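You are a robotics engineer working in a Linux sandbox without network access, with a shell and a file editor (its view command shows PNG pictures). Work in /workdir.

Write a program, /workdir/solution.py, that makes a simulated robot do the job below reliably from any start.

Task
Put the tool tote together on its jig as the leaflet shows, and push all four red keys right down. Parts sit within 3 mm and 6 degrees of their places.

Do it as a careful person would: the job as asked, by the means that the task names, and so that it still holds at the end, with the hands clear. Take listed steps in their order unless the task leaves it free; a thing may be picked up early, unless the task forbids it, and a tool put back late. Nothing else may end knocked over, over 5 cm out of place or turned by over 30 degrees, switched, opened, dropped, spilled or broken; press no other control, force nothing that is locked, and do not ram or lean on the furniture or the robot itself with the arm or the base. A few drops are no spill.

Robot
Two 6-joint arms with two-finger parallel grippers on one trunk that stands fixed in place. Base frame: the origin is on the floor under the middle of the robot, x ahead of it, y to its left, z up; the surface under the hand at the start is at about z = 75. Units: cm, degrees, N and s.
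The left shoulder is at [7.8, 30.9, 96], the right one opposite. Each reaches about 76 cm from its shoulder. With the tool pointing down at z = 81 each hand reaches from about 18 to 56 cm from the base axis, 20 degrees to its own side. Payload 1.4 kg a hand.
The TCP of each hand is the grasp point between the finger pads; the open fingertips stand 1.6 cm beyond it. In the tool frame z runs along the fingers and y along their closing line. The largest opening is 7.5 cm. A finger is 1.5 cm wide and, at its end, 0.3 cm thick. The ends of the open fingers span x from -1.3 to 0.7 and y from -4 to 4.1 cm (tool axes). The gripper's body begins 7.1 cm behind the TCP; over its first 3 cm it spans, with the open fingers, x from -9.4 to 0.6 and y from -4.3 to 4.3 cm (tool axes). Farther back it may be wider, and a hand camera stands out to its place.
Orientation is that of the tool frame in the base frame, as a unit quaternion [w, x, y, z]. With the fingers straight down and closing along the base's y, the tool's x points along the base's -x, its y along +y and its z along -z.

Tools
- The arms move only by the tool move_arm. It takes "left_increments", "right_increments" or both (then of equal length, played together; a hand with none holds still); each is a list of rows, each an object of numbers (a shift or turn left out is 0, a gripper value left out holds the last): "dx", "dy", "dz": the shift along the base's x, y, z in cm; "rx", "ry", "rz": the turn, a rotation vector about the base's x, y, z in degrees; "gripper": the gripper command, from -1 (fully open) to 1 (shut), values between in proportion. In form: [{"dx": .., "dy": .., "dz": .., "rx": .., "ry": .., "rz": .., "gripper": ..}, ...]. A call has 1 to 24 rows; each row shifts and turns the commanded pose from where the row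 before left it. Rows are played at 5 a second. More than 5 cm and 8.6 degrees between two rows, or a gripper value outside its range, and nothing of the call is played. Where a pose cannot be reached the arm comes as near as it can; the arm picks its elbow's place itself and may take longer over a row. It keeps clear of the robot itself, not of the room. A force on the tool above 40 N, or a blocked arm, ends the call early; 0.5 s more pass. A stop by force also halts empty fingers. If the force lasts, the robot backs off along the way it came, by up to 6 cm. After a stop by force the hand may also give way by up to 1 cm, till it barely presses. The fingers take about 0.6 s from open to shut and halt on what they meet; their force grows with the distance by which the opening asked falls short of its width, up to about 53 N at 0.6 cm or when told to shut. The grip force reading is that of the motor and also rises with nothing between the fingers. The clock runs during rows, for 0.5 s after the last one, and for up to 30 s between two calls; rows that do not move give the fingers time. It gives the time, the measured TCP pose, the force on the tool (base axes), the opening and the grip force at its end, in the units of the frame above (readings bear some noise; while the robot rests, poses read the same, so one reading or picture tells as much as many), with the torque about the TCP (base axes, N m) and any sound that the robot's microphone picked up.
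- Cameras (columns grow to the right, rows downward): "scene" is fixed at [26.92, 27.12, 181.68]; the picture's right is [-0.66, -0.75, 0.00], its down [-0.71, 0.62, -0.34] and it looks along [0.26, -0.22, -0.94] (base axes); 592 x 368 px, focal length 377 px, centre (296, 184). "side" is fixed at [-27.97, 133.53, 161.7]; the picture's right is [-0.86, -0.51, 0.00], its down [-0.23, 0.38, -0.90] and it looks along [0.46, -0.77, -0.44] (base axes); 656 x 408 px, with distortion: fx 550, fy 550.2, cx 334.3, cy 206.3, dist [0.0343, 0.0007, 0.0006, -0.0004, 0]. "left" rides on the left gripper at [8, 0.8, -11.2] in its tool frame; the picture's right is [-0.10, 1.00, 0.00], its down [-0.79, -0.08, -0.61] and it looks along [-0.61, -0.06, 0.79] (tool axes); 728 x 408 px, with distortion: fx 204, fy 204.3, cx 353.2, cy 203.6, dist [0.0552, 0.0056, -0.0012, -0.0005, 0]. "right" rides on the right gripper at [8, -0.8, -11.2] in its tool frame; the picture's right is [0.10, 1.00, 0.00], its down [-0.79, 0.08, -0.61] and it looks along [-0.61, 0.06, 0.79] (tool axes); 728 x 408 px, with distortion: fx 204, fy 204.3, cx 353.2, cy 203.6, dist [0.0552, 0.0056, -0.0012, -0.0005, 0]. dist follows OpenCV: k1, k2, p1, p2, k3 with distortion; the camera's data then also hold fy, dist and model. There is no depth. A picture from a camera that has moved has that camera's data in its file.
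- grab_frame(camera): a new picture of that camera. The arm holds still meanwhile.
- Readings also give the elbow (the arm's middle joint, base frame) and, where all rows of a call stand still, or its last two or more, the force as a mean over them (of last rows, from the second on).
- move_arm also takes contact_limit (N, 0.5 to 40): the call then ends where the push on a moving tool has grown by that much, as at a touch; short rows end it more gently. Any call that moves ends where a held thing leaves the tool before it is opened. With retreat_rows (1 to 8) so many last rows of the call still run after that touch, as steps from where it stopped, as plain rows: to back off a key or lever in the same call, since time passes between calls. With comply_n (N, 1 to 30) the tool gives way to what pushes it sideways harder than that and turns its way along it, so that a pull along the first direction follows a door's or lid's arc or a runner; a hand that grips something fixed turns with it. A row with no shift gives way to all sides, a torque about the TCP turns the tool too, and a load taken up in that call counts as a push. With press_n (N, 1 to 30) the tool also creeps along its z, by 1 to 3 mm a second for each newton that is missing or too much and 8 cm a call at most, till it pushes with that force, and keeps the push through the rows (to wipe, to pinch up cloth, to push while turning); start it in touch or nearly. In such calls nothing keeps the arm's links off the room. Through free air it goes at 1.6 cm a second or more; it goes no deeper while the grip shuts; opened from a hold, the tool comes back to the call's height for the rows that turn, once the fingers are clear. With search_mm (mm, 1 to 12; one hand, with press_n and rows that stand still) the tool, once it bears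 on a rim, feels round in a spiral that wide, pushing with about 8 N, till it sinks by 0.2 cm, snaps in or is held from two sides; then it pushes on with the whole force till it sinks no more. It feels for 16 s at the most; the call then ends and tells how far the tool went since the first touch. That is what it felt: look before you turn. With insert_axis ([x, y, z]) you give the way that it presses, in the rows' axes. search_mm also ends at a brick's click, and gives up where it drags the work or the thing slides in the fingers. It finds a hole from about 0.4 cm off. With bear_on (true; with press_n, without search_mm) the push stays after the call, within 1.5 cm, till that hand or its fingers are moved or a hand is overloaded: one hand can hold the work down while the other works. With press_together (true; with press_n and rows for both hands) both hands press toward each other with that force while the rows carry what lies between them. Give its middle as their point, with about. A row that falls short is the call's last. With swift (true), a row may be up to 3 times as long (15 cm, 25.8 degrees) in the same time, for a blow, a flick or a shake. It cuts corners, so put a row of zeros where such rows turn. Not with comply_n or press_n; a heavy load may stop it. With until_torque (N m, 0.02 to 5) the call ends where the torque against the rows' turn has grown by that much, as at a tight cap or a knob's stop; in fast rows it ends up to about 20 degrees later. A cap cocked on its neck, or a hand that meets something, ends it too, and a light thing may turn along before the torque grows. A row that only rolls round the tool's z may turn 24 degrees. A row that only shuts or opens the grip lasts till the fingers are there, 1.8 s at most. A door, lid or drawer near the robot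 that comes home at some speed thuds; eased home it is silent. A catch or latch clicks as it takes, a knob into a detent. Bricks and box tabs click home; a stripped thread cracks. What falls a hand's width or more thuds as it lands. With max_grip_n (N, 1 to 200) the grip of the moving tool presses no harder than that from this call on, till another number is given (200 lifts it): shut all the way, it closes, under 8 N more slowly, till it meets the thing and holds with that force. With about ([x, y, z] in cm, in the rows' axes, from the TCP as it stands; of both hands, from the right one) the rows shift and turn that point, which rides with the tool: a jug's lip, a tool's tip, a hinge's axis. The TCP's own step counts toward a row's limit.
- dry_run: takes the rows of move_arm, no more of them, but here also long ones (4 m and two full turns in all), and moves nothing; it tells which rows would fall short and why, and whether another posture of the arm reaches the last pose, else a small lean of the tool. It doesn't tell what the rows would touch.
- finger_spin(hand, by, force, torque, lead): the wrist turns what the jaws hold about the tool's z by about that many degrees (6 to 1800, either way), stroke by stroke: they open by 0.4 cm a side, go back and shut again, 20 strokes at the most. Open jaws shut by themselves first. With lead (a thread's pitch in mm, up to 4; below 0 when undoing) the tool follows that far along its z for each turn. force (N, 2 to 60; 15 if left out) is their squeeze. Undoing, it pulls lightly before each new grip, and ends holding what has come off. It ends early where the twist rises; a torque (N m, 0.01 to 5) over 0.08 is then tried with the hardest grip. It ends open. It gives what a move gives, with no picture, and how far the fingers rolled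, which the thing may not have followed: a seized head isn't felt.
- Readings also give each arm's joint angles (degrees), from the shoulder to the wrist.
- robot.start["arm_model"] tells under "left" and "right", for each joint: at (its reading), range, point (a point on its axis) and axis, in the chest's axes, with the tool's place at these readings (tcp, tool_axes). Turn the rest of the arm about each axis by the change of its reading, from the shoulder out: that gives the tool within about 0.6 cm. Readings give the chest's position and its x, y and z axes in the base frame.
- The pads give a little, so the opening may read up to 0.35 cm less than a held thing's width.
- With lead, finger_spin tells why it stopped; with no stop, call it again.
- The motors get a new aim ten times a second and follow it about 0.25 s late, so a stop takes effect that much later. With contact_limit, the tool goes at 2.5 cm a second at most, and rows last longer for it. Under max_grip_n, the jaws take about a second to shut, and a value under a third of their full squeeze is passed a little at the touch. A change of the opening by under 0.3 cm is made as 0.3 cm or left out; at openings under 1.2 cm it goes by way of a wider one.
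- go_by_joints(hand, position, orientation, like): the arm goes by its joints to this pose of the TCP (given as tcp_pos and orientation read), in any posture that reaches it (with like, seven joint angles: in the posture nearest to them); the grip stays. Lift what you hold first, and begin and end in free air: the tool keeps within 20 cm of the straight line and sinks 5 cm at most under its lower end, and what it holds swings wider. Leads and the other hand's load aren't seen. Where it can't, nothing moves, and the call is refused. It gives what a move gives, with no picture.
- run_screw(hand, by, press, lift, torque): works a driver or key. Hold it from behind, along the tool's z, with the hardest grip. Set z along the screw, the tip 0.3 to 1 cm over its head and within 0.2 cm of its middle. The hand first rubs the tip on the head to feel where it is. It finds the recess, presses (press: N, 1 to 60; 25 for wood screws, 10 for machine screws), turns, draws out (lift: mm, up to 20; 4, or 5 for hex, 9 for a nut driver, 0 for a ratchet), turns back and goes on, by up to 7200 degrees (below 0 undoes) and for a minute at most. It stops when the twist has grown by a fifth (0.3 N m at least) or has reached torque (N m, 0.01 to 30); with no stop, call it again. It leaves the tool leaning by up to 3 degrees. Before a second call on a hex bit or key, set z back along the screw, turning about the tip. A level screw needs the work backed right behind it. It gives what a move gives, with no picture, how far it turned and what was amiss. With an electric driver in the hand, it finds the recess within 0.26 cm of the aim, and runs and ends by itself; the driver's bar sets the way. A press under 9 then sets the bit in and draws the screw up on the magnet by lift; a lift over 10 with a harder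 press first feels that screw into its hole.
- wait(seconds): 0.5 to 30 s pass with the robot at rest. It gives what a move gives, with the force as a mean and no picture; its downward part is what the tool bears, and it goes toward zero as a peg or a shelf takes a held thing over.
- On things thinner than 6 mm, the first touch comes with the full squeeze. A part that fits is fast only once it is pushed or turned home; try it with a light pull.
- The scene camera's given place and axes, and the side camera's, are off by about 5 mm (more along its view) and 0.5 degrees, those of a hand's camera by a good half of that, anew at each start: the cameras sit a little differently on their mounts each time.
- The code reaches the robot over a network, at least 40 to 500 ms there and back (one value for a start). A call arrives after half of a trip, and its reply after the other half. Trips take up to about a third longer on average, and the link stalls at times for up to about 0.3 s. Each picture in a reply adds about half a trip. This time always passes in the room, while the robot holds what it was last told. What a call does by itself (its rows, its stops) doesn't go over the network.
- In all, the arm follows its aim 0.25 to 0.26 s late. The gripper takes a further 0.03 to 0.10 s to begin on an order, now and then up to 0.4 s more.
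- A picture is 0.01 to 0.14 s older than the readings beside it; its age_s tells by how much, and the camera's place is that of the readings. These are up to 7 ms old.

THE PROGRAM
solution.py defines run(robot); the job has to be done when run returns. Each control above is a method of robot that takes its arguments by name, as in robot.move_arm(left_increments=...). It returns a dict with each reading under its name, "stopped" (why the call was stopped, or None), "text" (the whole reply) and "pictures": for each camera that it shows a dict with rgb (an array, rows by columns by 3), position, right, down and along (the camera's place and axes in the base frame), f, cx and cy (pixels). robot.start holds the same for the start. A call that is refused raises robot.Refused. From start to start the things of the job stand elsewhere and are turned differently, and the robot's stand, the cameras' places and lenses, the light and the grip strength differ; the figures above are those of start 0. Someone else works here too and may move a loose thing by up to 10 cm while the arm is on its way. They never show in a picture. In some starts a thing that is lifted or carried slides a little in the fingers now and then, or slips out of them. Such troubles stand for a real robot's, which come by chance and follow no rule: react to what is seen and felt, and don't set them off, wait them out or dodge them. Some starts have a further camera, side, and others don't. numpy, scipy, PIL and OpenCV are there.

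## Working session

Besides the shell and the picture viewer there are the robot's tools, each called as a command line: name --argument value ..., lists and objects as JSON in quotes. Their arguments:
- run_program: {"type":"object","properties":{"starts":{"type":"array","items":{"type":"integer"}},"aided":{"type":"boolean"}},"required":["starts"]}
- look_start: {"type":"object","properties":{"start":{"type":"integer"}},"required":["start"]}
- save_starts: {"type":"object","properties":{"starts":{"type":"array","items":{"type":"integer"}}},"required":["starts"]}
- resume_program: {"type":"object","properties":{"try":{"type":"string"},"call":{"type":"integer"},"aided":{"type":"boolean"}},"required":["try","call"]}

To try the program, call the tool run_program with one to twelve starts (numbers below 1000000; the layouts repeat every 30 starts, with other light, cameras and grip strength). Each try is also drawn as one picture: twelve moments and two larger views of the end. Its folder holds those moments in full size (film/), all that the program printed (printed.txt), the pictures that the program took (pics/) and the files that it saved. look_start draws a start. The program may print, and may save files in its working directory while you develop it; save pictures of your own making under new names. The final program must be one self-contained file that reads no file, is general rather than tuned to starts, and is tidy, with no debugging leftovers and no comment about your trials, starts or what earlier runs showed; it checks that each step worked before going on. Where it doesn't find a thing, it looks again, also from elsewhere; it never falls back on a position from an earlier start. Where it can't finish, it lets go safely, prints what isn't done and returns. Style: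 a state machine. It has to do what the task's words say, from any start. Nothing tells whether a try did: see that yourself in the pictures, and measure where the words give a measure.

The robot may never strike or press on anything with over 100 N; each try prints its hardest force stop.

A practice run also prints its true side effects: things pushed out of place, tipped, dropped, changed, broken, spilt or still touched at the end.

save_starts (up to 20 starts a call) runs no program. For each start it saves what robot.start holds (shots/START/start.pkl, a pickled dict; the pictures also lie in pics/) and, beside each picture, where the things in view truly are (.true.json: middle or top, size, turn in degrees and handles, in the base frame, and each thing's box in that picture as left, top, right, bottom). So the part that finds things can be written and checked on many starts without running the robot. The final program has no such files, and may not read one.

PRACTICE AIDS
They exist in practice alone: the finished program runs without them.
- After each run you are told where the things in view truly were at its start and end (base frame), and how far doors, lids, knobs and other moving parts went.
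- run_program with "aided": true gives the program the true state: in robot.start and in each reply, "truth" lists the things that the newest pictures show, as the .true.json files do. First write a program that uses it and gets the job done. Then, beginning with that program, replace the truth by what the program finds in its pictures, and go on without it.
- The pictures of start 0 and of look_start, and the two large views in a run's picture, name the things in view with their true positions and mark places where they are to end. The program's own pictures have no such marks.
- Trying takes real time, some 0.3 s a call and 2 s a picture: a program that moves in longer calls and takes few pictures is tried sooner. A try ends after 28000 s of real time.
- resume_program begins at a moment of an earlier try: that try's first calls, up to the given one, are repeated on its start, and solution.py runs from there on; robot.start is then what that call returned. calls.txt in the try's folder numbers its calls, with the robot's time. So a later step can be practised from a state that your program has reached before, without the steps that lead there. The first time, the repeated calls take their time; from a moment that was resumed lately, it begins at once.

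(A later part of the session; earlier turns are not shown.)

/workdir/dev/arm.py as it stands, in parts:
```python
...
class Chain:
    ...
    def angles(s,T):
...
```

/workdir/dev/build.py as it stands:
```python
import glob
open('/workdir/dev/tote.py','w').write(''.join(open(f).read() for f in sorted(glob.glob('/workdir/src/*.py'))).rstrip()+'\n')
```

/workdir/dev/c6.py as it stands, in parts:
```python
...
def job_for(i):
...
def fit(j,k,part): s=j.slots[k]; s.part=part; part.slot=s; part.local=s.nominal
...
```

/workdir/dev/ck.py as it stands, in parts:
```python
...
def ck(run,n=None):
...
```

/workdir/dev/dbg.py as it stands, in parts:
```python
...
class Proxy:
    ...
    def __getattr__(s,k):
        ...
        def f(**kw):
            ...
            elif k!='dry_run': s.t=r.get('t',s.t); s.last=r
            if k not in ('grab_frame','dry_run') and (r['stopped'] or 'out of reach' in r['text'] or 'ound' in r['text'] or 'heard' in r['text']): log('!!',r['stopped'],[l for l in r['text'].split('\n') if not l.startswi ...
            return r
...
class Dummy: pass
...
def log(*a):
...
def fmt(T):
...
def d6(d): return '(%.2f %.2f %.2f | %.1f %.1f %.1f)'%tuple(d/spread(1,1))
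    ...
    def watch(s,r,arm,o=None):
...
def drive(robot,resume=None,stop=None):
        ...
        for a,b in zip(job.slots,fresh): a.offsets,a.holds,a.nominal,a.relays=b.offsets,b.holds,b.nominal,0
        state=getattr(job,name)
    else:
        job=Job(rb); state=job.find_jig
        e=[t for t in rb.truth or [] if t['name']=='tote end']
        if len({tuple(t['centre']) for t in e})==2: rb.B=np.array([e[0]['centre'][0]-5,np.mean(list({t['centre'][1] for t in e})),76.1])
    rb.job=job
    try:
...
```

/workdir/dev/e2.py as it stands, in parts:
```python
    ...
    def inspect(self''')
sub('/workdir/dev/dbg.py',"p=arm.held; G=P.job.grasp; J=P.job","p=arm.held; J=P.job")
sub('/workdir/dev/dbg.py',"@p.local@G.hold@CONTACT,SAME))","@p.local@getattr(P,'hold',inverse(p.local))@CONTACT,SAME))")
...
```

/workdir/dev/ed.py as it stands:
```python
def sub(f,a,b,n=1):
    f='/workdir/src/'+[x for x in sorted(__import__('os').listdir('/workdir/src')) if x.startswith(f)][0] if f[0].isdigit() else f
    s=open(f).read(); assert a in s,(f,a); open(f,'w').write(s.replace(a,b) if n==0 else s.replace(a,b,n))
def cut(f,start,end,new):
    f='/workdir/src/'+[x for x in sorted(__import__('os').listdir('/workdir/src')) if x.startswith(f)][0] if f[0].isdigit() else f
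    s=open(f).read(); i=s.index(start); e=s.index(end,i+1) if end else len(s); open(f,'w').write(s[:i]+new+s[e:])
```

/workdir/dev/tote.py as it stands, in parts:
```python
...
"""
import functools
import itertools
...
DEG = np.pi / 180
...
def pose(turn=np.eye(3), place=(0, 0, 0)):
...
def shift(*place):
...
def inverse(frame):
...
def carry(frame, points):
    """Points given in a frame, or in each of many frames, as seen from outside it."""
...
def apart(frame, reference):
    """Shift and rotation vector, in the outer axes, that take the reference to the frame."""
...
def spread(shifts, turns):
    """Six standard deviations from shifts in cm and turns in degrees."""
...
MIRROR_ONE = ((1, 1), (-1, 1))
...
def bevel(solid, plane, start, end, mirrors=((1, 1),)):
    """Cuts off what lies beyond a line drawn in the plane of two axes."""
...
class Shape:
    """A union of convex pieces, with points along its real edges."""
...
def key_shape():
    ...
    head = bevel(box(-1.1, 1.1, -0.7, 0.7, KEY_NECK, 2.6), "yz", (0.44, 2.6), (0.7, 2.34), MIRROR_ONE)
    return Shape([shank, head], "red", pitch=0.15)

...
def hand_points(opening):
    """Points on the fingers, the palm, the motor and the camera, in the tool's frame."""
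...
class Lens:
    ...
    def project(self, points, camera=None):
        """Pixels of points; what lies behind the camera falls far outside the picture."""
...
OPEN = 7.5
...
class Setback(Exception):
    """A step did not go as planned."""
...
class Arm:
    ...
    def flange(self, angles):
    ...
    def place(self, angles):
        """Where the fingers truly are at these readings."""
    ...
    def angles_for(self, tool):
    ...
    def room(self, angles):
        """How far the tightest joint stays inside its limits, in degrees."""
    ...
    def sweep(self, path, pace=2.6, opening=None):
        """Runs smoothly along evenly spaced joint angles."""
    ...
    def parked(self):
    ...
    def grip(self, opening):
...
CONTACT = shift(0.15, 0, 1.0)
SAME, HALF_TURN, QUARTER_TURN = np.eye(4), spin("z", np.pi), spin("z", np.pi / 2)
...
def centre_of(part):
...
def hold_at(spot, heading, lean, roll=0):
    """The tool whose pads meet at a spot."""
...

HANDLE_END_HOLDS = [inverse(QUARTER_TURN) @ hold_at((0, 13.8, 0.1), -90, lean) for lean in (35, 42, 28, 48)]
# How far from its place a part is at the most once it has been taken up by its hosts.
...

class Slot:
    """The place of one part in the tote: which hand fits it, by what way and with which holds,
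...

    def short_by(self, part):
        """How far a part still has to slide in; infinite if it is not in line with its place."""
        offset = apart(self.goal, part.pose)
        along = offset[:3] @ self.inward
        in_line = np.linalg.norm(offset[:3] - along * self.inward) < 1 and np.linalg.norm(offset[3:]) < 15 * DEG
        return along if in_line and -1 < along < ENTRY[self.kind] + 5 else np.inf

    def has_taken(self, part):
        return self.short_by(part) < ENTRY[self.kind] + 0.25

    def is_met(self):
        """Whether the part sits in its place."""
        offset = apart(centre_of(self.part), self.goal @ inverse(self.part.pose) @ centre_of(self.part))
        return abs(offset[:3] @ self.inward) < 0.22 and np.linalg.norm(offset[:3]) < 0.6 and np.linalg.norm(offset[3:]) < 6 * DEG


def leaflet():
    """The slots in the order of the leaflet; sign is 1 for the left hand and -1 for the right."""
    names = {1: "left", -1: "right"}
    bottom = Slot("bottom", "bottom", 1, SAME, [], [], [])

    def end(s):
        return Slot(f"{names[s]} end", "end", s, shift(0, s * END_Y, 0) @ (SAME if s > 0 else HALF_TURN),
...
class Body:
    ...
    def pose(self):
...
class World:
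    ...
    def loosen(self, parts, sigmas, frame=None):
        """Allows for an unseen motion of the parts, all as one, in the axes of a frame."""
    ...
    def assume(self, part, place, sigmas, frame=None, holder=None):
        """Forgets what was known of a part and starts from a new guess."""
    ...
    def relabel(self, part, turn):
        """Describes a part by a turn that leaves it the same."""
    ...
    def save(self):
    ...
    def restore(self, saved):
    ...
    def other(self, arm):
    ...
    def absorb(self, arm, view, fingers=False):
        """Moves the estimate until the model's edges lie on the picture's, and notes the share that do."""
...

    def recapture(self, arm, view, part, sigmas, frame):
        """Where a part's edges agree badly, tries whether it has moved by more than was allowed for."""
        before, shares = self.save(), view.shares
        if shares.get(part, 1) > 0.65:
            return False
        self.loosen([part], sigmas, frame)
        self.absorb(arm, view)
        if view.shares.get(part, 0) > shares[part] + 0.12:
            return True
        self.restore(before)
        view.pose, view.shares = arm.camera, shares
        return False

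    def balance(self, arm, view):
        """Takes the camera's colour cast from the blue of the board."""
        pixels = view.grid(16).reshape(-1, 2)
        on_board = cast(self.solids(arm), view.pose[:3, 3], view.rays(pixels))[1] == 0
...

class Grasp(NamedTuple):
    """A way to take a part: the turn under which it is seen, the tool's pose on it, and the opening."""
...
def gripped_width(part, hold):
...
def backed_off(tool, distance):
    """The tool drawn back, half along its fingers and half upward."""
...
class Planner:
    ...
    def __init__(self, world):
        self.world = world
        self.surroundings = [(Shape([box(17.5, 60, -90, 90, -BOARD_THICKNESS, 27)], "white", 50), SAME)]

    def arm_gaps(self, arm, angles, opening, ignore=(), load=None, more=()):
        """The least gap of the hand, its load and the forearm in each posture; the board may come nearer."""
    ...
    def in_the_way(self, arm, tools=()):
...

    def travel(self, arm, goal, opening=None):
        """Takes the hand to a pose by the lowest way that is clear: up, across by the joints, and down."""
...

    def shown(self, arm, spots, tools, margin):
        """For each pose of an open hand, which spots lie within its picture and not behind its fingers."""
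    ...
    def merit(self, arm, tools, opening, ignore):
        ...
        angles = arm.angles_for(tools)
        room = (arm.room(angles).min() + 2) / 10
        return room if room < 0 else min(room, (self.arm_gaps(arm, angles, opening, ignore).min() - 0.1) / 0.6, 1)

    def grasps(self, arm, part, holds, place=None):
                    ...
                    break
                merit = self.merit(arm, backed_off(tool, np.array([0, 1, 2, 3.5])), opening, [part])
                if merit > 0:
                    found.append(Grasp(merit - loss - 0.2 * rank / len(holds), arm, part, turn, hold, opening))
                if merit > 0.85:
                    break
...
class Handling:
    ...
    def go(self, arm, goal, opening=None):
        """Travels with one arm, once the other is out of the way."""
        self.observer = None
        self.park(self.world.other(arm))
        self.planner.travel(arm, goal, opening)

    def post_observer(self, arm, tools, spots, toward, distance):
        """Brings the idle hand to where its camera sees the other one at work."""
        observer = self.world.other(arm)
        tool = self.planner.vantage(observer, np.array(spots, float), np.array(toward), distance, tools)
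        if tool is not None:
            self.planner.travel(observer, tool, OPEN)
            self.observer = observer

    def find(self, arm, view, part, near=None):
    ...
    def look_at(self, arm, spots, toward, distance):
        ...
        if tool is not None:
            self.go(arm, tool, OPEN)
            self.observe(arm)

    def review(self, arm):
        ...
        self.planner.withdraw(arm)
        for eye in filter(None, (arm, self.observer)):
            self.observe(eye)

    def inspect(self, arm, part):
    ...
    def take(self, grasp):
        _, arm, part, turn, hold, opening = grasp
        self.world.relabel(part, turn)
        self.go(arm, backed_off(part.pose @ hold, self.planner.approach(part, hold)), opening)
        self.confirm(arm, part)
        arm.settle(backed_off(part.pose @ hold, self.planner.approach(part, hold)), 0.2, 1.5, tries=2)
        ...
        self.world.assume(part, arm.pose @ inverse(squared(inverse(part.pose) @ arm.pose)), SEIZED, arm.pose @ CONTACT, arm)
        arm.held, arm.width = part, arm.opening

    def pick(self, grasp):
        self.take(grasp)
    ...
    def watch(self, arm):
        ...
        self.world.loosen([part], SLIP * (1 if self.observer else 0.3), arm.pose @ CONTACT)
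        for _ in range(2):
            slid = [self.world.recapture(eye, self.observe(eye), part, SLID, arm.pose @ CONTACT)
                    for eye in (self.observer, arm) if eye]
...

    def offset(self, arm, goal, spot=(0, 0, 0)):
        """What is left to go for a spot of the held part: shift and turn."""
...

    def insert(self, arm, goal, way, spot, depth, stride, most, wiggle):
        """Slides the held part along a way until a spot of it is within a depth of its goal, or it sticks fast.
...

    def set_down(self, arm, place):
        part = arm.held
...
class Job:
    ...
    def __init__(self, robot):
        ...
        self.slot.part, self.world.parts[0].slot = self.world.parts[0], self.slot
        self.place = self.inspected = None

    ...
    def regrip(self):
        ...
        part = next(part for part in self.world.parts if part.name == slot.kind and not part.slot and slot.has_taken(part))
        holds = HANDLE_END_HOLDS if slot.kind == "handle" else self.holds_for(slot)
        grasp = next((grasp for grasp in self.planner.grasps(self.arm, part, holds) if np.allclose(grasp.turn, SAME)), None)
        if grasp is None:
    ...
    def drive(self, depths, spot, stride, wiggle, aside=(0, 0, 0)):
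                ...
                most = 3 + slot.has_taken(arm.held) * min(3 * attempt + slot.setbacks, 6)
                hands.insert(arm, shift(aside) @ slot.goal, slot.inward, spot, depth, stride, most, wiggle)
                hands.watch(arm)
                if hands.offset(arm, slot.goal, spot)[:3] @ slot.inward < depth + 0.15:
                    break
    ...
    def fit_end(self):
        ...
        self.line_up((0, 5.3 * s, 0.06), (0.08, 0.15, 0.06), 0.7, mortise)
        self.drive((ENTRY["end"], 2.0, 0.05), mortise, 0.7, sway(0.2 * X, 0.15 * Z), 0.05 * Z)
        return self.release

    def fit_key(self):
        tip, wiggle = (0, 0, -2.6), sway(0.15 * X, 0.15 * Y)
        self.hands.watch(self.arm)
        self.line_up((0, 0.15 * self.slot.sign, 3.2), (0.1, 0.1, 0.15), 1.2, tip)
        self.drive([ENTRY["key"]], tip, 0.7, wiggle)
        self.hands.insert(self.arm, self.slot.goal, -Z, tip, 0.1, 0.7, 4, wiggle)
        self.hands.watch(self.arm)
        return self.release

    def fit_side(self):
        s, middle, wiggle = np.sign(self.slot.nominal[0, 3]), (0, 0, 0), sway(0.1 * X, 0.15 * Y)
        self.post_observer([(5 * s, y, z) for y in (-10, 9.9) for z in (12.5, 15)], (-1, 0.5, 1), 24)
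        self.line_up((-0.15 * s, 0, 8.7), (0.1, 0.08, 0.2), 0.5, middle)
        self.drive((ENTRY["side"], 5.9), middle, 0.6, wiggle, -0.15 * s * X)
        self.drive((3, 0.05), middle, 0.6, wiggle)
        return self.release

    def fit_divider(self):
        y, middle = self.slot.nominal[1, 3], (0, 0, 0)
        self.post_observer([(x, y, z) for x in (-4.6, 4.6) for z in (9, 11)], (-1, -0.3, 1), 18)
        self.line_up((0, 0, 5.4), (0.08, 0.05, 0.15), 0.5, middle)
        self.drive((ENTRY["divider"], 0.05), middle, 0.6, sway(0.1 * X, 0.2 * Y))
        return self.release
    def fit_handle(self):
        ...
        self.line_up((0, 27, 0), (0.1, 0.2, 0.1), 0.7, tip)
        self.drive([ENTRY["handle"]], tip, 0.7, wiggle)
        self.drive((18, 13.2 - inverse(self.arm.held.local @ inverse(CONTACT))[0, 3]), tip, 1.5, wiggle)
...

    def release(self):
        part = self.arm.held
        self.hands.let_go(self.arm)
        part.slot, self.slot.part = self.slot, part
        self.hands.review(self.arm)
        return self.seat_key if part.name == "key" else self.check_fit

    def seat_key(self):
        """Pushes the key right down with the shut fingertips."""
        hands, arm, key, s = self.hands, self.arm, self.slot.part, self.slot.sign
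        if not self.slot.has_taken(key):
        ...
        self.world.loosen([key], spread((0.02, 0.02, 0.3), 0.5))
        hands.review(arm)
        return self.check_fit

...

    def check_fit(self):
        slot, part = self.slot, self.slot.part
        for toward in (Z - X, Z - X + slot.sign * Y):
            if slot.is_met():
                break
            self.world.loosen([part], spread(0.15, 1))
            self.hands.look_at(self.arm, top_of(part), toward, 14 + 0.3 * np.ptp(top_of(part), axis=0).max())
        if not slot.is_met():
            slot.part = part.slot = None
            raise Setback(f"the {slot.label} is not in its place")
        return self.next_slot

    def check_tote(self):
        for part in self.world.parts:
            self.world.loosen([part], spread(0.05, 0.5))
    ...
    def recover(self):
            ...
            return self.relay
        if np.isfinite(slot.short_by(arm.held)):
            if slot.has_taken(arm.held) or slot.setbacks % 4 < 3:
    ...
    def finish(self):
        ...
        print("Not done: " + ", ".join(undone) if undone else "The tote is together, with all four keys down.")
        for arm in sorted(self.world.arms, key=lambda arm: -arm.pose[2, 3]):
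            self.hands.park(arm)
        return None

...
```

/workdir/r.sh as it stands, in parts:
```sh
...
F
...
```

View /workdir/v/a.png

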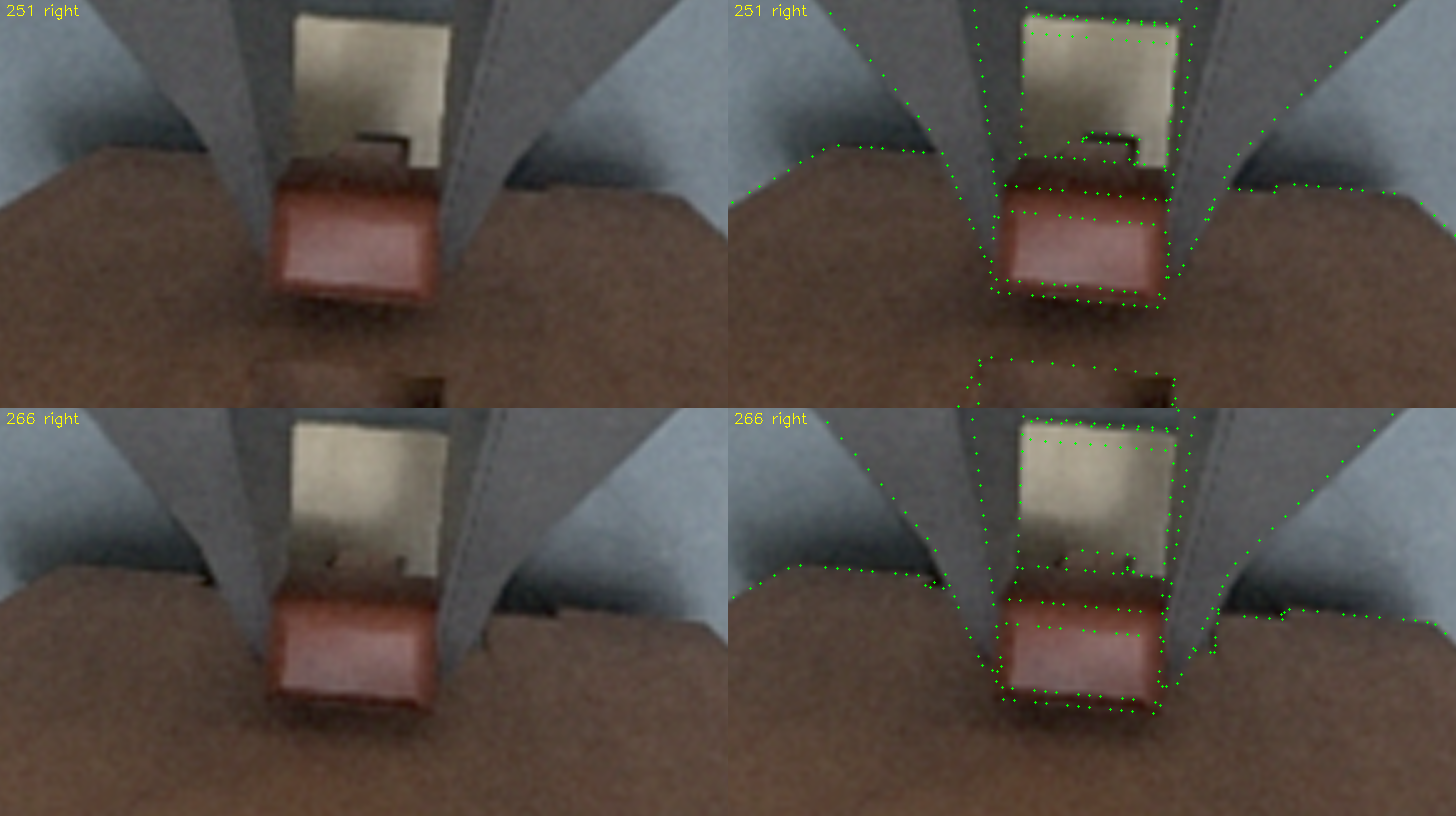

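```bash
cd /workdir; grep -A8 "== release near side" runs/022_start1/log.txt | cut -c1-170;  grep -A6 "== release near side" runs/022_start3/log.txt | grep look | cut -c1-170; grep -B7 -m1 "## right key" runs/022_start1/log.txt | cut -c1-250; ls runs/022_start1/C | tail -3; ls runs/022_start3/C | tail -3; cd dev; python - <<'E'
from ck import *
j=ck('022_start1',544); L,R=j.world.arms; pl=j.planner
print(fmt(L.pose),fmt(R.pose),R.angles/DEG)
rungs,g=pl.ladder(R,R.pose,R.opening,np.zeros((0,3))); print(g, pl.arm_gaps(R,R.angles,7.5))
j=ck('022_start3'); L,R=j.world.arms; pl=j.planner; h=j.world.parts[7]; print(fmt(h.pose),d6(apart(h.pose,j.slots[9].goal)))
for hold in HANDLE_END_HOLDS:
    t=backed_off(h.pose@hold,np.array([0,1,2,3.5])); a=L.angles_for(t); print(L.room(a),a[0]/DEG,pl.arm_gaps(L,a,4,[h]),gripped_width(h,hold))
E
```

```text
[391] == release near side t=586
[392]  grip r 2.12 -> 2.13
[394] look right fit 0.49 0.3s end:0.77 end:0.41 side:0.20 side:0.30 key:0.71
[395] look left fit 0.84 0.2s bottom:0.90 end:0.73 end:0.58 side:0.21 side:0.53 divider:0.86 divider:0.79 handle:0.97 key:0.95 key:0.85
[395] == check_fit near side t=590 (-0.35 0.19 -0.16 | 0.3 0.8 -0.3) true(-9.3 0.3 0.5 y89 t90) est-true(3.98 -0.13 5.64)
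[395] == next_slot near side t=590 (-0.35 0.19 -0.16 | 0.3 0.8 -0.3) true(-9.3 0.3 0.5 y89 t90) est-true(3.98 -0.13 5.64)
[395] == fetch right divider t=590
[398]  travel r (-22.86 -47.75 27.06) miss (0.42 -0.11 -0.30 | 0.3 -0.5 -0.1) room 5
[400]  travel l (3.51 29.00 7.81) miss (-0.02 0.13 -0.12 | 0.1 -0.1 0.1) room 56
[394] look right fit 0.69 0.3s end:0.57 end:0.54 side:0.73 side:0.60 key:0.73
[395] look left fit 0.68 0.2s bottom:0.88 end:0.60 end:0.66 side:0.48 side:0.48 divider:0.83 divider:0.79 handle:0.86 key:0.64 key:0.81
[195] == fetch right key of the bottom t=283
[197]  travel l (-23.15 53.09 27.27) miss (-0.13 -0.12 -0.08 | -0.3 -0.2 0.2) room 6
[200]  travel r (-16.77 15.75 6.34) miss (-0.14 -0.02 0.06 | -0.4 0.2 0.3) room 18
[201] look right fit 0.81 0.3s end:0.90 end:0.27 side:0.77 side:0.79 divider:0.63 divider:0.93 handle:0.97 key:0.81 key:0.79
[201]  find key (-18.44 23.25 0.52) [-0.01  1.   -0.  ] yaw -3 true(-18.5 23.2 0.7 y-2 t90) est-true(0.06 0.05 -0.18)
[201] == fetch right key of the bottom t=301
[202] !! None ["right hand out of reach, approached as far as the arm can: row 5 (row 5: the arm would meet the robot's body; short by 0.6 cm and 2.0 degrees)", "right joints allow a turn about the tool's z of: [30.0, -20.0]"]
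[202] ## right key of the bottom, fetch: the right arm was stopped: out of reach
0540.pkl
0544.pkl
0546.pkl
0542.pkl
0588.pkl
0591.pkl
(0.16 12.83 21.60) (-13.95 17.34 17.26) [67.75 24.48 88.05 12.19 30.53 19.49]
[3.   3.   3.   3.   3.   3.   3.   2.51 1.74 1.48 1.06] 3.0
(-0.02 11.88 12.20) (0.05 11.92 -0.04 | -3.4 0.4 0.2)
[ 1.13 -1.45 -4.16 -8.56] [ 7.3  51.5  40.8  96.62 37.95 99.01] [3. 3. 3. 3.] 2.200000000000003
[ -2.79  -5.55  -8.47 -13.27] [  9.67  54.35  38.01 100.54  44.43 103.41] [3. 3. 3. 3.] 2.200000000000003
[ 3.88  1.42 -1.14 -5.28] [ 4.77 49.47 42.66 93.87 31.26 95.27] [3. 3. 3. 3.] 2.200000000000003
[ -7.42 -10.4  -13.59 -18.99] [ 11.55  57.62  34.59 105.17  49.75 107.93] [3. 3. 3. 3.] 2.200000000000003
```

```bash
cd /workdir; cat > dev/f1.py <<'E'
import sys; sys.path.insert(0,'dev')
from c6 import *
for i in (6,0,2,3,1):
    j=job_for(i); P_=j.world.parts; pl=j.planner; L,R=j.world.arms
    for k,p in zip((1,2,5,6,7,8),(1,2,4,3,5,6)): fit(j,k,P_[p])
    s=j.slots[9]; print(i,inverse(L.base)[:2,3])
    for y in (13.8,):
      for lean in (5,12,20,28,35,42):
        h=inverse(QUARTER_TURN) @ hold_at((0, y, 0.1), -90, lean)
        a=L.angles_for(backed_off(shift(0,12,0)@s.nominal@h,np.array([0,2,3.5]))); b=L.angles_for(backed_off(s.nominal@h,np.array([0,2,3.5])))
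        print('  ',lean,L.room(a).round(),L.room(b).round(),pl.arm_gaps(L,b,3.4).round(1),end='')
      print()
E
OMP_NUM_THREADS=1 python dev/f1.py
cat > solution.py <<'E'
import sys; sys.path.insert(0,'/workdir/dev')
from tote import *
def run(robot):
    j=Job(robot); L,R=j.world.arms
    for a in (L,R): a.sweep(np.linspace(a.angles,a.parked(),5))
    for arm in (R,):
      for lift,bend in ((0,120),(0,90),(20,130),(20,100),(20,70),(40,110),(40,80),(40,50),(60,80),(60,50),(75,40)):
        out=[]
        for pitch in (180,140):
          q=np.array([0,lift,bend,np.clip(pitch-lift-bend,-60,95),0,0.])*DEG; hit=None
          for sw in range(55,111,5):
            q2=q.copy(); q2[0]=sw*DEG
            rows=arm.rows(np.vstack([np.linspace(arm.angles,q,4),np.linspace(q,q2,8)]),(99,180))
            t=robot.dry_run(right_increments=rows)['text']
            if 'would meet' in t or 'short by' in t: hit=(sw,'body' if 'body' in t else 'arm' if 'other arm' in t else t[:150]); break
          out.append((hit,arm.flange(q2)[:3,3].round().tolist()))
        print(lift,bend,out)
    print(t)
E
```

```text
6 [ 51.5 -12. ]
   5 [  2.  -5. -15.] [-15. -15. -15.] [1.  1.7 2.1]   12 [ 8.  3. -2.] [-15. -15. -15.] [0.9 1.8 2.7]   20 [13.  9.  5.] [-15. -15. -15.] [0.9 1.7 2.3]   28 [18. 13. 10.] [  7.  -1. -15.] [1.3 1.8 2.1]   35 [21. 17. 13.] [20. 16. 12.] [1.5 2.1 2.5]   42 [24. 19. 16.] [30. 27. 24.] [1.6 2.2 2.6]
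0 [51.5 -7. ]
   5 [ 7.  2. -2.] [-15. -15. -15.] [0.5 1.5 2.1]   12 [11.  6.  2.] [-15. -15. -15.] [0.7 1.5 1.9]   20 [14.  9.  5.] [  8.   2. -12.] [0.9 1.5 2. ]   28 [16. 11.  8.] [17. 13.  9.] [1.3 1.8 2.1]   35 [17. 13.  9.] [24. 19. 16.] [1.5 2.1 2.5]   42 [18. 13. 10.] [30. 25. 22.] [1.6 2.2 2.6]
2 [51.5 -2. ]
   5 [10.  5.  1.] [ -2. -15. -15.] [0.3 1.  1.5]   12 [11.  7.  3.] [ 6.  0. -6.] [0.6 1.2 1.8]   20 [12.  8.  4.] [13.  8.  4.] [0.9 1.5 2. ]   28 [13.  8.  4.] [18. 14. 10.] [1.3 1.8 2.1]   35 [12.  8.  4.] [22. 18. 14.] [1.5 2.1 2.5]   42 [11.  6.  2.] [26. 22. 18.] [1.6 2.2 2.6]
3 [51.5  3. ]
   5 [11.  6.  3.] [ 6.  0. -4.] [0.3 0.9 1.6]   12 [11.  6.  2.] [10.  5.  1.] [0.6 1.2 1.8]   20 [10.  5.  1.] [14.  9.  5.] [0.9 1.5 2. ]   28 [ 8.  3. -0.] [17. 12.  9.] [1.3 1.8 2.1]   35 [ 6.  1. -3.] [19. 14. 11.] [1.5 2.1 2.5]   42 [ 3. -2. -7.] [21. 16. 12.] [1.6 2.2 2.6]
1 [46.5 -2. ]
   5 [19. 14. 11.] [13.  9.  5.] [0.3 0.9 1.6]   12 [20. 16. 12.] [18. 14. 11.] [0.6 1.2 1.8]   20 [21. 16. 13.] [23. 19. 16.] [0.9 1.5 2. ]   28 [21. 16. 13.] [28. 24. 20.] [1.3 1.8 2.1]   35 [20. 16. 12.] [32. 27. 24.] [1.5 2.1 2.5]   42 [19. 14. 11.] [35. 31. 27.] [1.6 2.2 2.6]
```

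run_program --starts '[1]' --aided true

```text
start 1: the program ran to its end; ended at 22 s after 117 calls; force stops 0; side effects: none; picture: runs/023_start1/film.png
truly, at the start (base frame, cm): tote end middle [51.5, -24.2, 83.4], turned -90.0 degrees; tote handle middle [45.5, 39.0, 76.9], turned 0.0 degrees; tote end middle [51.5, 20.2, 83.4], turned 90.0 degrees; tenon key middle [29.9, 27.5, 76.8], turned 20.0 degrees; tote side middle [46.5, -32.0, 78.6], turned 0.0 degrees; tenon key middle [42.1, 24.4, 76.8], turned -148.0 degrees; tote side middle [46.5, -38.0, 78.6], turned 180.0 degrees; tenon key middle [28.0, 21.2, 76.8], turned -2.0 degrees; tote divider middle [51.5, 27.0, 78.5], turned 0.0 degrees; tenon key middle [36.8, 7.2, 76.8], turned 80.0 degrees; tote divider middle [51.5, 32.5, 78.5], turned 0.0 degrees
truly, at the end (base frame, cm): tote end middle [51.5, -24.2, 83.4], turned -90.0 degrees; tote handle middle [45.5, 39.0, 76.9], turned 0.0 degrees; tote end middle [51.5, 20.2, 83.4], turned 90.0 degrees; tenon key middle [29.9, 27.5, 76.8], turned 20.0 degrees; tote side middle [46.5, -32.0, 78.6], turned 0.0 degrees; tenon key middle [42.1, 24.4, 76.8], turned -148.0 degrees; tote side middle [46.5, -38.0, 78.6], turned 180.0 degrees; tenon key middle [28.0, 21.2, 76.8], turned -2.0 degrees; tote divider middle [51.5, 27.0, 78.5], turned 0.0 degrees; tenon key middle [36.8, 7.2, 76.8], turned 80.0 degrees; tote divider middle [51.5, 32.5, 78.5], turned 0.0 degrees
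0 120 [((55, 'body'), [17.0, -14.0, 86.0]), ((95, 'body'), [3.0, 6.0, 89.0])]
0 90 [((95, 'body'), [4.0, -7.0, 98.0]), ((100, 'body'), [-1.0, 9.0, 101.0])]
20 130 [((55, 'body'), [17.0, -14.0, 75.0]), ((60, 'body'), [24.0, 1.0, 78.0])]
20 100 [((60, 'body'), [20.0, -5.0, 84.0]), ((75, 'body'), [18.0, 13.0, 87.0])]
20 70 [((95, 'body'), [3.0, 2.0, 97.0]), ((100, 'body'), [-2.0, 18.0, 100.0])]
40 110 [((55, 'body'), [22.0, -8.0, 70.0]), ((70, 'body'), [21.0, 11.0, 73.0])]
40 80 [((65, 'body'), [21.0, 3.0, 80.0]), ((75, 'body'), [20.0, 21.0, 82.0])]
40 50 [((100, 'body'), [-1.0, 9.0, 92.0]), ((80, 'arm'), [16.0, 25.0, 95.0])]
60 80 [((70, 'body'), [19.0, 4.0, 66.0]), ((75, 'body'), [20.0, 21.0, 69.0])]
60 50 [((70, 'body'), [21.0, 11.0, 77.0]), ((75, 'body'), [22.0, 29.0, 79.0])]
75 40 [((75, 'body'), [18.0, 14.0, 68.0]), ((75, 'body'), [22.0, 30.0, 71.0])]
right hand would fall short: row 12 (row 12: the arm would meet the robot's body; short by 0.7 cm and 1.0 degrees; no clear posture reaches the last pose from here; it does with the tool turned by [12.0, 5.0, 7.0] degrees about the base axes)
```

```bash
cd /workdir; awk '/== fetch near side/{p=1} p' runs/022_start1/log.txt | grep -v "slide" | head -24 | cut -c1-190 | tail -20; python dev/ov.py 022_start1 341,3 342,1.5 343,3 344,1.5
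```

```text
[327]  confirm side (-0.01 -30.05 0.00) true(0.0 -30.0 2.5 y0 t0) est-true(-0.02 -0.02 0.00)
[330] look right fit 0.77 0.3s bottom:0.90 end:0.72 side:0.58 key:0.71
[330]  confirm side (-0.02 -30.05 0.00) true(0.0 -30.0 2.5 y0 t0) est-true(-0.02 -0.02 0.00)
[333]  grip r 0 -> 0.92
[333]  took right side merit 1.00 open 3.2 []
[335] look right fit 0.79 0.3s bottom:0.92 end:0.83 side:0.53 key:0.69
[335]  recapture right side False 0.53
[335]  watch side at (4.99 -30.05 -1.59 | 0.1 -0.4 -90.2) inhand (-0.04 -0.02 0.00 | -0.1 -0.4 0.1) true(-0.1 -30.0 4.7 y0 t0) est-true(-0.01 -0.03 0.01)
[335] == carry_over near side t=509
[338]  travel r (-5.11 -1.42 17.61) miss (-0.08 0.04 -0.07 | -0.3 0.2 0.2) room 33
[338] == fit_side near side t=519
[340]  travel l (-14.50 12.82 23.54) miss (-0.06 -0.11 0.14 | -0.1 -0.2 0.0) room 21
[340]  observer (-25.75 13.50 30.53)
[341] look left fit 0.89 0.3s bottom:0.94 end:0.80 end:0.74 side:0.66 divider:1.00 divider:0.95 handle:0.99 key:0.96 key:1.00
[342] look right fit 0.73 0.3s end:0.83 side:0.38 side:0.84 divider:1.00 handle:0.43 key:0.64
[342]  recapture right side True 0.54
[343] look left fit 0.86 0.3s bottom:0.95 end:0.78 end:0.75 side:0.13 divider:0.99 divider:0.95 handle:0.99 key:0.98 key:0.95
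[343]  recapture left side True 0.65
[344] look right fit 0.72 0.3s end:0.82 side:0.36 side:0.79 divider:0.50 handle:0.43 key:0.63
[344]  recapture right side True 0.55
```

View /workdir/v/a.png

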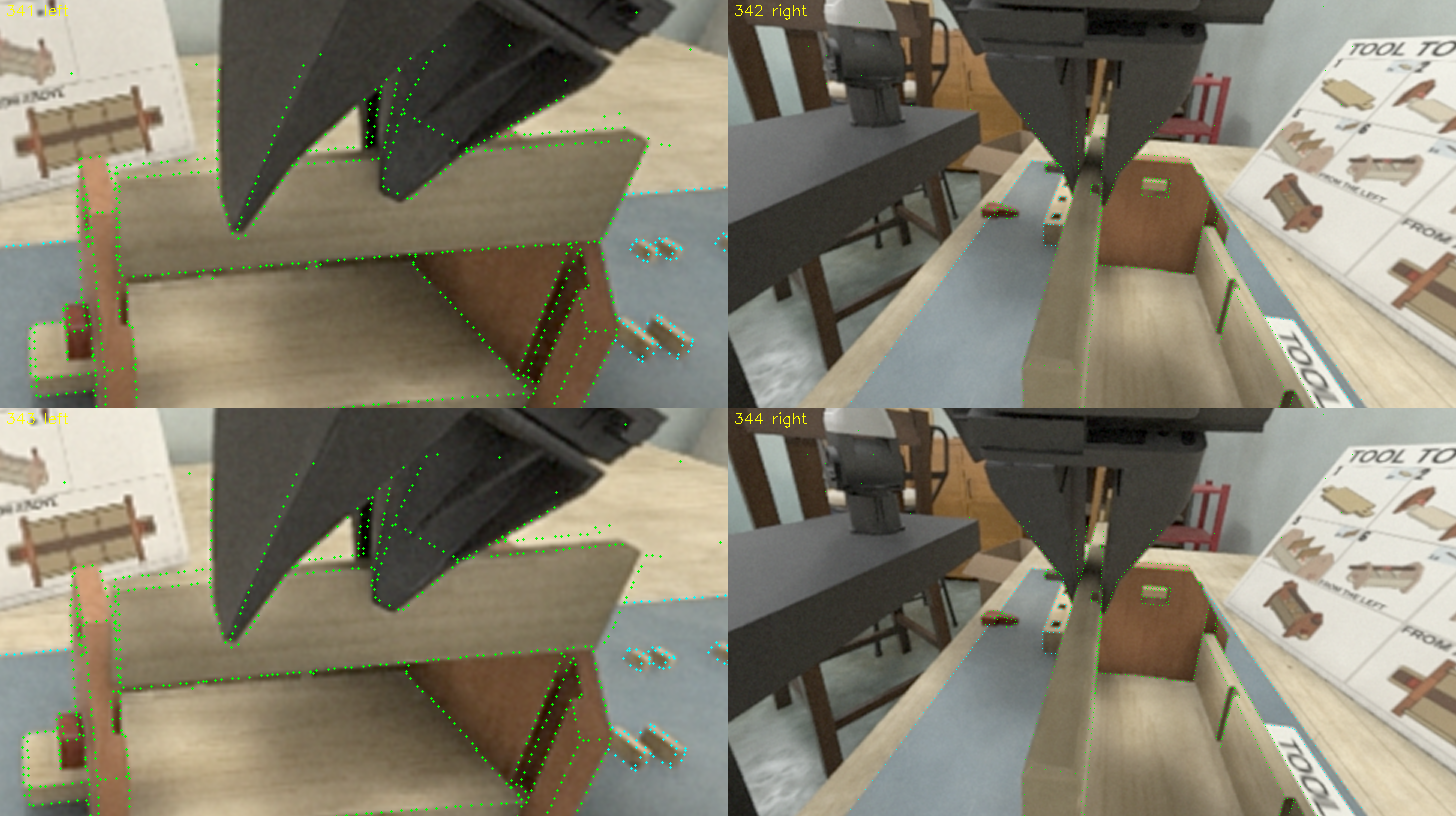

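```bash
cd /workdir; cat > dev/e3.py <<'E'
from ed import *
sub('20','''    return Shape([shank, head], "red", pitch=0.15)''','''    return Shape([shank, bevel(head, "xz", (0.84, 2.6), (1.1, 2.34), MIRROR_ONE)], "red", pitch=0.15)''')
# recapture
cut('50','    def recapture','    def balance','''    def recapture(self, arm, view, part, sigmas, frame):
        """Where a part's edges agree badly, tries whether it has moved by more than was allowed for."""
        before, shares = self.save(), view.shares
        if shares.get(part, 1) > 0.65:
            return False
        pixels = view.project(carry(part.pose, part.shape.outline))
        self.loosen([part], sigmas, frame)
        self.absorb(arm, view)
        moves = np.linalg.norm(view.project(carry(part.pose, part.shape.outline)) - pixels, axis=1)
        if view.shares.get(part, 0) > max(shares[part] + 0.17, 0.45) and moves.max() > 1.5:
            return True
        self.restore(before)
        view.pose, view.shares = arm.camera, shares
        return False

''')
cut('70','        for _ in range(2):\n            slid','    def offset','''        view = self.observe(self.observer or arm)
        if self.observer or part.name == "key":
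            self.world.recapture(self.observer or arm, view, part, SLID, arm.pose @ CONTACT)
        if self.observer:
            self.observe(arm)

''')
# travel
cut('60','    def travel','    def shown','''    def objection(self, arm, postures):
        """What the robot would have against running through some postures."""
        postures = postures[np.unique(np.linspace(0, len(postures) - 1, 22).round().astype(int))]
        text = arm.robot.dry_run(**{arm.name + "_increments": arm.rows(postures, (99, 180))})["text"]
        return text if "would meet" in text else ""

    def crossings(self):
        """Heights at which to cross over, each with two bends to the path and the gap to keep: the plainest first."""
        levels, random = (-9, 3, 6, 9, 12, 15, 18, 21, 25, 30), np.random.default_rng(0)
        yield from ((level, np.zeros((2, 6)), 1.8) for level in levels)
        for k in range(300):
            bends = random.normal(size=(2, 6)) * [[1], [0.5]] * (12, 20, 20, 20, 12, 12) * min(0.4 + k / 100, 1.5) * DEG
            yield random.choice(levels), bends, 1.8 if k < 150 else 1.0

    def travel(self, arm, goal, opening=None):
        """Takes the hand to a pose by the lowest way that is clear: up, across by the joints, and down."""
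        if arm.room(arm.angles_for(goal)) < -3:
            raise Setback(f"the {arm.name} arm cannot reach that far")
        load = carry(arm.held.local, arm.held.shape.outline) if arm.held else np.zeros((0, 3))
        widest, more, objections = max(arm.opening, opening or 0), self.in_the_way(arm), 0
        ladders = [self.ladder(arm, arm.pose, arm.opening, load), self.ladder(arm, goal, opening or arm.opening, load)]
        levels = [carry(arm.place(rungs), np.vstack([hand_points(widest), load]))[..., 2].min(1) for rungs, _ in ladders]
        for level, bends, margin in self.crossings():
            (up, up_gaps), (down, down_gaps) = [[column[:np.sum(heights < level) + 1] for column in ladder]
                                                for ladder, heights in zip(ladders, levels)]
            ends = np.array([up[-1], down[-1]])
            shares = np.linspace(0, 1, int((np.ptp(ends, axis=0).max() + 3 * np.abs(bends).max()) / (2 * DEG)) + 2)
            across = np.c_[1 - shares, shares] @ ends + np.sin(np.outer(shares, (np.pi, 2 * np.pi))) @ bends
            across = np.clip(across, np.minimum(arm.lowest, ends.min(0)), np.maximum(arm.highest, ends.max(0)))
            gaps = self.arm_gaps(arm, across, widest, load=load, more=more)
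            if gaps.min() > margin and objections < 20:
                if not self.objection(arm, np.vstack([up[::3], across, down[::-3]])):
                    break
                objections += 1
        else:
            raise Setback(f"no clear way for the {arm.name} arm")
        for leg, gaps, width in ((up, up_gaps, None), (across, gaps, opening), (down[::-1], down_gaps, None)):
            if len(leg) > 1:
                arm.sweep(leg, 2.6 if gaps.min() > 1.5 else 1.3, width)

''')
sub('60','''        self.world = world
        self.surr''','''        self.world, self.failed = world, []
        self.surr''')
sub('60','''                merit = self.merit(arm, backed_off(tool, np.array([0, 1, 2, 3.5])), opening, [part])
                if merit > 0:
                    found.append(Grasp(merit - loss - 0.2 * rank / len(holds), arm, part, turn, hold, opening))
''','''                merit = self.merit(arm, backed_off(tool, np.linspace(0, self.approach(part, hold), 4)), opening, [part])
                loss += 0.3 * sum(np.abs(apart(tool, other) / spread(1.5, 12)).max() < 1 for other in self.failed)
                if merit > 0:
                    found.append(Grasp(merit - loss - 0.2 * rank / len(holds), arm, part, turn, hold, opening))
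''')
sub('60','''        room = (arm.room(angles).min() + 2) / 10
''','''        room = (min(arm.room(angles).min(), MOST_SWING + (arm.sign * angles[..., 0]).min() / DEG) + 2) / 10
''')
sub('60','class Grasp','''# Degrees by which an arm may swing across the robot's front to work down at the board.
MOST_SWING = 60


class Grasp''')
sub('70','''        self.observer = None
        self.park(self.world.other(arm))
''','''        self.observer = None
        with contextlib.suppress(Setback):
            self.park(self.world.other(arm))
''')
sub('10','import functools','import contextlib\nimport functools')
sub('70','''        if tool is not None:
            self.planner.travel(observer, tool, OPEN)
            self.observer = observer
''','''        self.observer = None
        if tool is not None:
            with contextlib.suppress(Setback):
                self.planner.travel(observer, tool, OPEN)
                self.observer = observer
''')
sub('70','''        self.world.relabel(part, turn)
''','''        self.world.relabel(part, turn)
        self.planner.failed.append(part.pose @ hold)
''')
sub('70','''        arm.held, arm.width = part, arm.opening
''','''        arm.held, arm.width = part, arm.opening
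        self.planner.failed.pop()
''')
cut('70','    def insert','    def set_down','''    def insert(self, arm, slot, aside, spot, depth, stride, most, wiggle):
        """Slides the held part into a slot until a spot of it is within a depth of its place, or it sticks or strays.

        Where it sticks, the push grows up to the most and the part is wiggled.
        """
        goal, way = shift(aside) @ slot.goal, slot.inward
        force, left = 0.0, self.offset(arm, goal, spot)[:3] @ way
        while left > depth and force <= most and slot.astray(arm.held) < 1.3:
            step = min(left - depth + 0.15, stride)
            self.stroke(arm, shift(-left * way) @ goal, shift((step - left) * way) @ goal, spot, force * way,
                        wiggle * min(0.8 + 0.2 * force, 1.6) if force else None)
            before, left = left, self.offset(arm, goal, spot)[:3] @ way
            force = max(force - 1.0, 0) if before - left > 0.4 * step else force + 1.0

    def let_go(self, arm, slack=1.2):
        part = arm.held
        arm.grip(arm.width + slack)
        self.world.assume(part, part.pose, spread(0.15, 2), upright_at(part))
        arm.held = None

''')
sub('70','''        for eye in filter(None, (arm, self.observer)):
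            self.observe(eye)
''','''        return [self.observe(eye) for eye in (arm, self.observer) if eye]
''')
sub('70','''            self.go(arm, tool, OPEN)
            self.observe(arm)
''','''            self.go(arm, tool, OPEN)
        return self.observe(arm)
''')
cut('45','HANDLE_END_HOLDS =','class Slot','''HANDLE_END_HOLDS = [inverse(QUARTER_TURN) @ hold_at((0, 13.8, 0.1), -90, lean) for lean in (35, 28, 42, 20, 13)]


class Fit(NamedTuple):
    """How far short of its place a part is once its hosts guide it, how far it can then be off its line,
    and how loosely it sits in the end."""
    entry: float
    play: float
    slack: np.ndarray


FITS = dict(end=Fit(4.2, 0.7, spread((0.05, 0.15, 0.01), (0.4, 0.1, 1.0))),
            key=Fit(1.8, 0.6, spread((0.04, 0.08, 0.3), (1.5, 0.5, 1.0))),
            side=Fit(7.3, 0.38, spread((0.06, 0.1, 0.12), (0.5, 0.8, 0.3))),
            divider=Fit(4.2, 0.45, spread((0.08, 0.08, 0.12), (0.8, 0.5, 0.8))),
            handle=Fit(24.5, 1.0, spread((0.06, 0.2, 0.04), (0.2, 1.0, 0.3))))


''')
cut('45','    def short_by','def leaflet','''    def short_by(self, part):
        """How far a part still has to slide in."""
        return (self.goal - part.pose)[:3, 3] @ self.inward

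    def astray(self, part):
        """Above 1 if a part is farther off the line into its place than it could be in there."""
        offset = apart(self.goal, part.pose)
        return max(np.abs(offset[:3] * (self.inward == 0)).max() / FITS[self.kind].play, np.linalg.norm(offset[3:]) / (12 * DEG))

    def is_near(self, part):
        return self.astray(part) < 4 and -1 < self.short_by(part) < FITS[self.kind].entry + 5

    def has_taken(self, part):
        return self.astray(part) < 1 and -1 < self.short_by(part) < FITS[self.kind].entry + 0.25

    def is_met(self):
        """Whether the part sits in its place."""
        offset = apart(self.goal @ inverse(self.part.pose) @ centre_of(self.part), centre_of(self.part))
        return offset[:3] @ self.inward < 0.22 and np.linalg.norm(offset[:3]) < 0.6 and np.linalg.norm(offset[3:]) < 6 * DEG


''')
sub('45',"    def is_met","    def is_met")
sub('80','ENTRY["end"]','FITS["end"].entry'); sub('80','ENTRY["divider"]','FITS["divider"].entry'); sub('80','ENTRY["handle"]','FITS["handle"].entry')
sub('80','''        holds = HANDLE_END_HOLDS if slot.kind == "handle" else self.holds_for(slot)
''','''        holds = self.holds_for(slot)
        if slot.kind == "handle":
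            holds = [hold for hold in HANDLE_END_HOLDS if self.planner.merit(self.arm, slot.goal @ hold, 3.0, [part]) > 0.5]
''')
sub('80','''                hands.insert(arm, shift(aside) @ slot.goal, slot.inward, spot, depth, stride, most, wiggle)
                hands.watch(arm)
''','''                hands.insert(arm, slot, aside, spot, depth, stride, most, wiggle)
                hands.watch(arm)
                if slot.astray(arm.held) > 1:
                    raise Setback(f"the {slot.kind} has missed the way in")
''')
cut('80','    def fit_key','    def fit_divider','''    def fit_key(self):
        s, level, tip, wiggle = self.slot.sign, self.slot.nominal[2, 3], (0, 0, -2.6), sway(0.15 * X, 0.15 * Y)
        self.post_observer([(-0.6, y * s, level + z) for y in (11.7, 12.7) for z in (0.7, 2, 3.4)], (-1, 0.25 * s, 0.5), 17)
        self.line_up((0, 0.15 * s, 3.2), (0.1, 0.1, 0.15), 1.2, tip)
        self.drive([FITS["key"].entry], tip, 0.7, wiggle)
        self.hands.insert(self.arm, self.slot, 0 * Z, tip, 0.1, 0.7, 4, wiggle)
        self.hands.watch(self.arm)
        return self.release

    def fit_side(self):
        """The side meets the sloping tops of the ends a little inside the grooves, and slips outward into them."""
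        s, middle, wiggle = np.sign(self.slot.nominal[0, 3]), (0, 0, 0), sway(0.1 * X, 0.15 * Y)
        aside = -0.15 * s * X + (-0.06, -0.25, 0.12, -0.12)[self.slot.setbacks % 4] * Y
        self.post_observer([(5 * s, y, z) for y in (-10, 9.9) for z in (12.5, 15)], (-1, 0.15, 0.7), 20)
        self.line_up(aside + 8.7 * Z, (0.1, 0.08, 0.2), 0.5, middle)
        self.drive((FITS["side"].entry, 5.9), middle, 0.6, wiggle, aside)
        self.drive((3, 0.05), middle, 0.6, wiggle)
        return self.release

''')
cut('80','    def release','    def seat_key','''    def release(self):
        slot, part = self.slot, self.arm.held
        rest = shift(-max(slot.short_by(part) - 0.1, 0) * slot.inward) @ slot.goal
        self.hands.let_go(self.arm)
        self.world.assume(part, rest, FITS[slot.kind].slack, shift(rest[:3, 3]))
        part.slot, slot.part = slot, part
        self.views = self.hands.review(self.arm)
        return self.seat_key if part.name == "key" else self.check_fit

''')
sub('80','        hands.review(arm)\n        return self.check_fit','        self.views += hands.review(arm)\n        return self.check_fit')
sub('80','        self.place = self.inspected = None','        self.place, self.inspected, self.views = None, None, []')
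cut('80','    def check_fit','    def check_tote','''    def check_fit(self):
        """The part that was let go must show in its place; if it does not, it is looked at from closer by."""
        slot, part = self.slot, self.slot.part
        for toward in (Z - X, Z - X + slot.sign * Y, None):
            shows = any(view.shares.get(part, 0) > 0.42 for view in self.views)
            if shows and slot.is_met():
                return self.next_slot
            if toward is not None:
                self.world.loosen([part], spread(0.15, 1))
                self.views = [self.hands.look_at(self.arm, top_of(part), toward, 14 + 0.3 * np.ptp(top_of(part), axis=0).max())]
        slot.part, part.slot, part.known = None, None, shows
        raise Setback(f"the {slot.label} is not in its place")

''')
sub('80','if np.isfinite(slot.short_by(arm.held)):','if slot.is_near(arm.held):')
sub('80','''        for arm in sorted(self.world.arms, key=lambda arm: -arm.pose[2, 3]):
            self.hands.park(arm)
''','''        for arm in 2 * self.world.arms:
            with contextlib.suppress(Setback):
                self.hands.park(arm)
''')
sub('/workdir/dev/dbg.py',"        state=getattr(job,name)\n","        state=getattr(job,name)\n        f2=Job(rb)\n        for a,b in ((job,f2),(job.planner,f2.planner),(job.hands,f2.hands),(job.world,f2.world),*zip(job.slots,f2.slots),*zip(job.world.arms,f2.world.arms),*zip(job.world.parts,f2.world.parts)):\n            for k,v in vars(b).items():\n                if not hasattr(a,k) or k=='shape': setattr(a,k,v)\n")
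sub('/workdir/dev/dbg.py',"            if k not in ('grab_frame','dry_run') and","            if k=='dry_run' and 'would meet' in r['text']: log(' dry',r['text'][:120])\n            if k not in ('grab_frame','dry_run') and")
E
cd dev; python e3.py; cd ..; grep -n "ENTRY" src/*; sed -n '/^def drive/,/rb.job=job/p' dev/dbg.py | head -30; ./r.sh - -
```

```text
def drive(robot,resume=None,stop=None):
    import traceback
    rb=install(robot); traces(); os.makedirs('C',exist_ok=True)
    if resume:
        import glob
        job,name,rb.n,B=pickle.load(open(glob.glob(f'/workdir/runs/{resume[0]}*/C/{resume[1]:04d}*.pkl')[0],'rb')); job.robot=rb
        if B is not None: rb.B=B
        for a in job.world.arms:
            a.robot=rb
            if not hasattr(a,'lens'): a.lens=Lens(pickle.load(open('/workdir/shots/0/start.pkl','rb'))['pictures'][a.name])
        fresh=leaflet()
        for a,b in zip(job.slots,fresh): a.offsets,a.holds,a.nominal,a.relays=b.offsets,b.holds,b.nominal,0
        state=getattr(job,name)
        f2=Job(rb)
        for a,b in ((job,f2),(job.planner,f2.planner),(job.hands,f2.hands),(job.world,f2.world),*zip(job.slots,f2.slots),*zip(job.world.arms,f2.world.arms),*zip(job.world.parts,f2.world.parts)):
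            for k,v in vars(b).items():
                if not hasattr(a,k) or k=='shape': setattr(a,k,v)
    else:
        job=Job(rb); state=job.find_jig
        e=[t for t in rb.truth or [] if t['name']=='tote end']
        if len({tuple(t['centre']) for t in e})==2: rb.B=np.array([e[0]['centre'][0]-5,np.mean(list({t['centre'][1] for t in e})),76.1])
    rb.job=job
```

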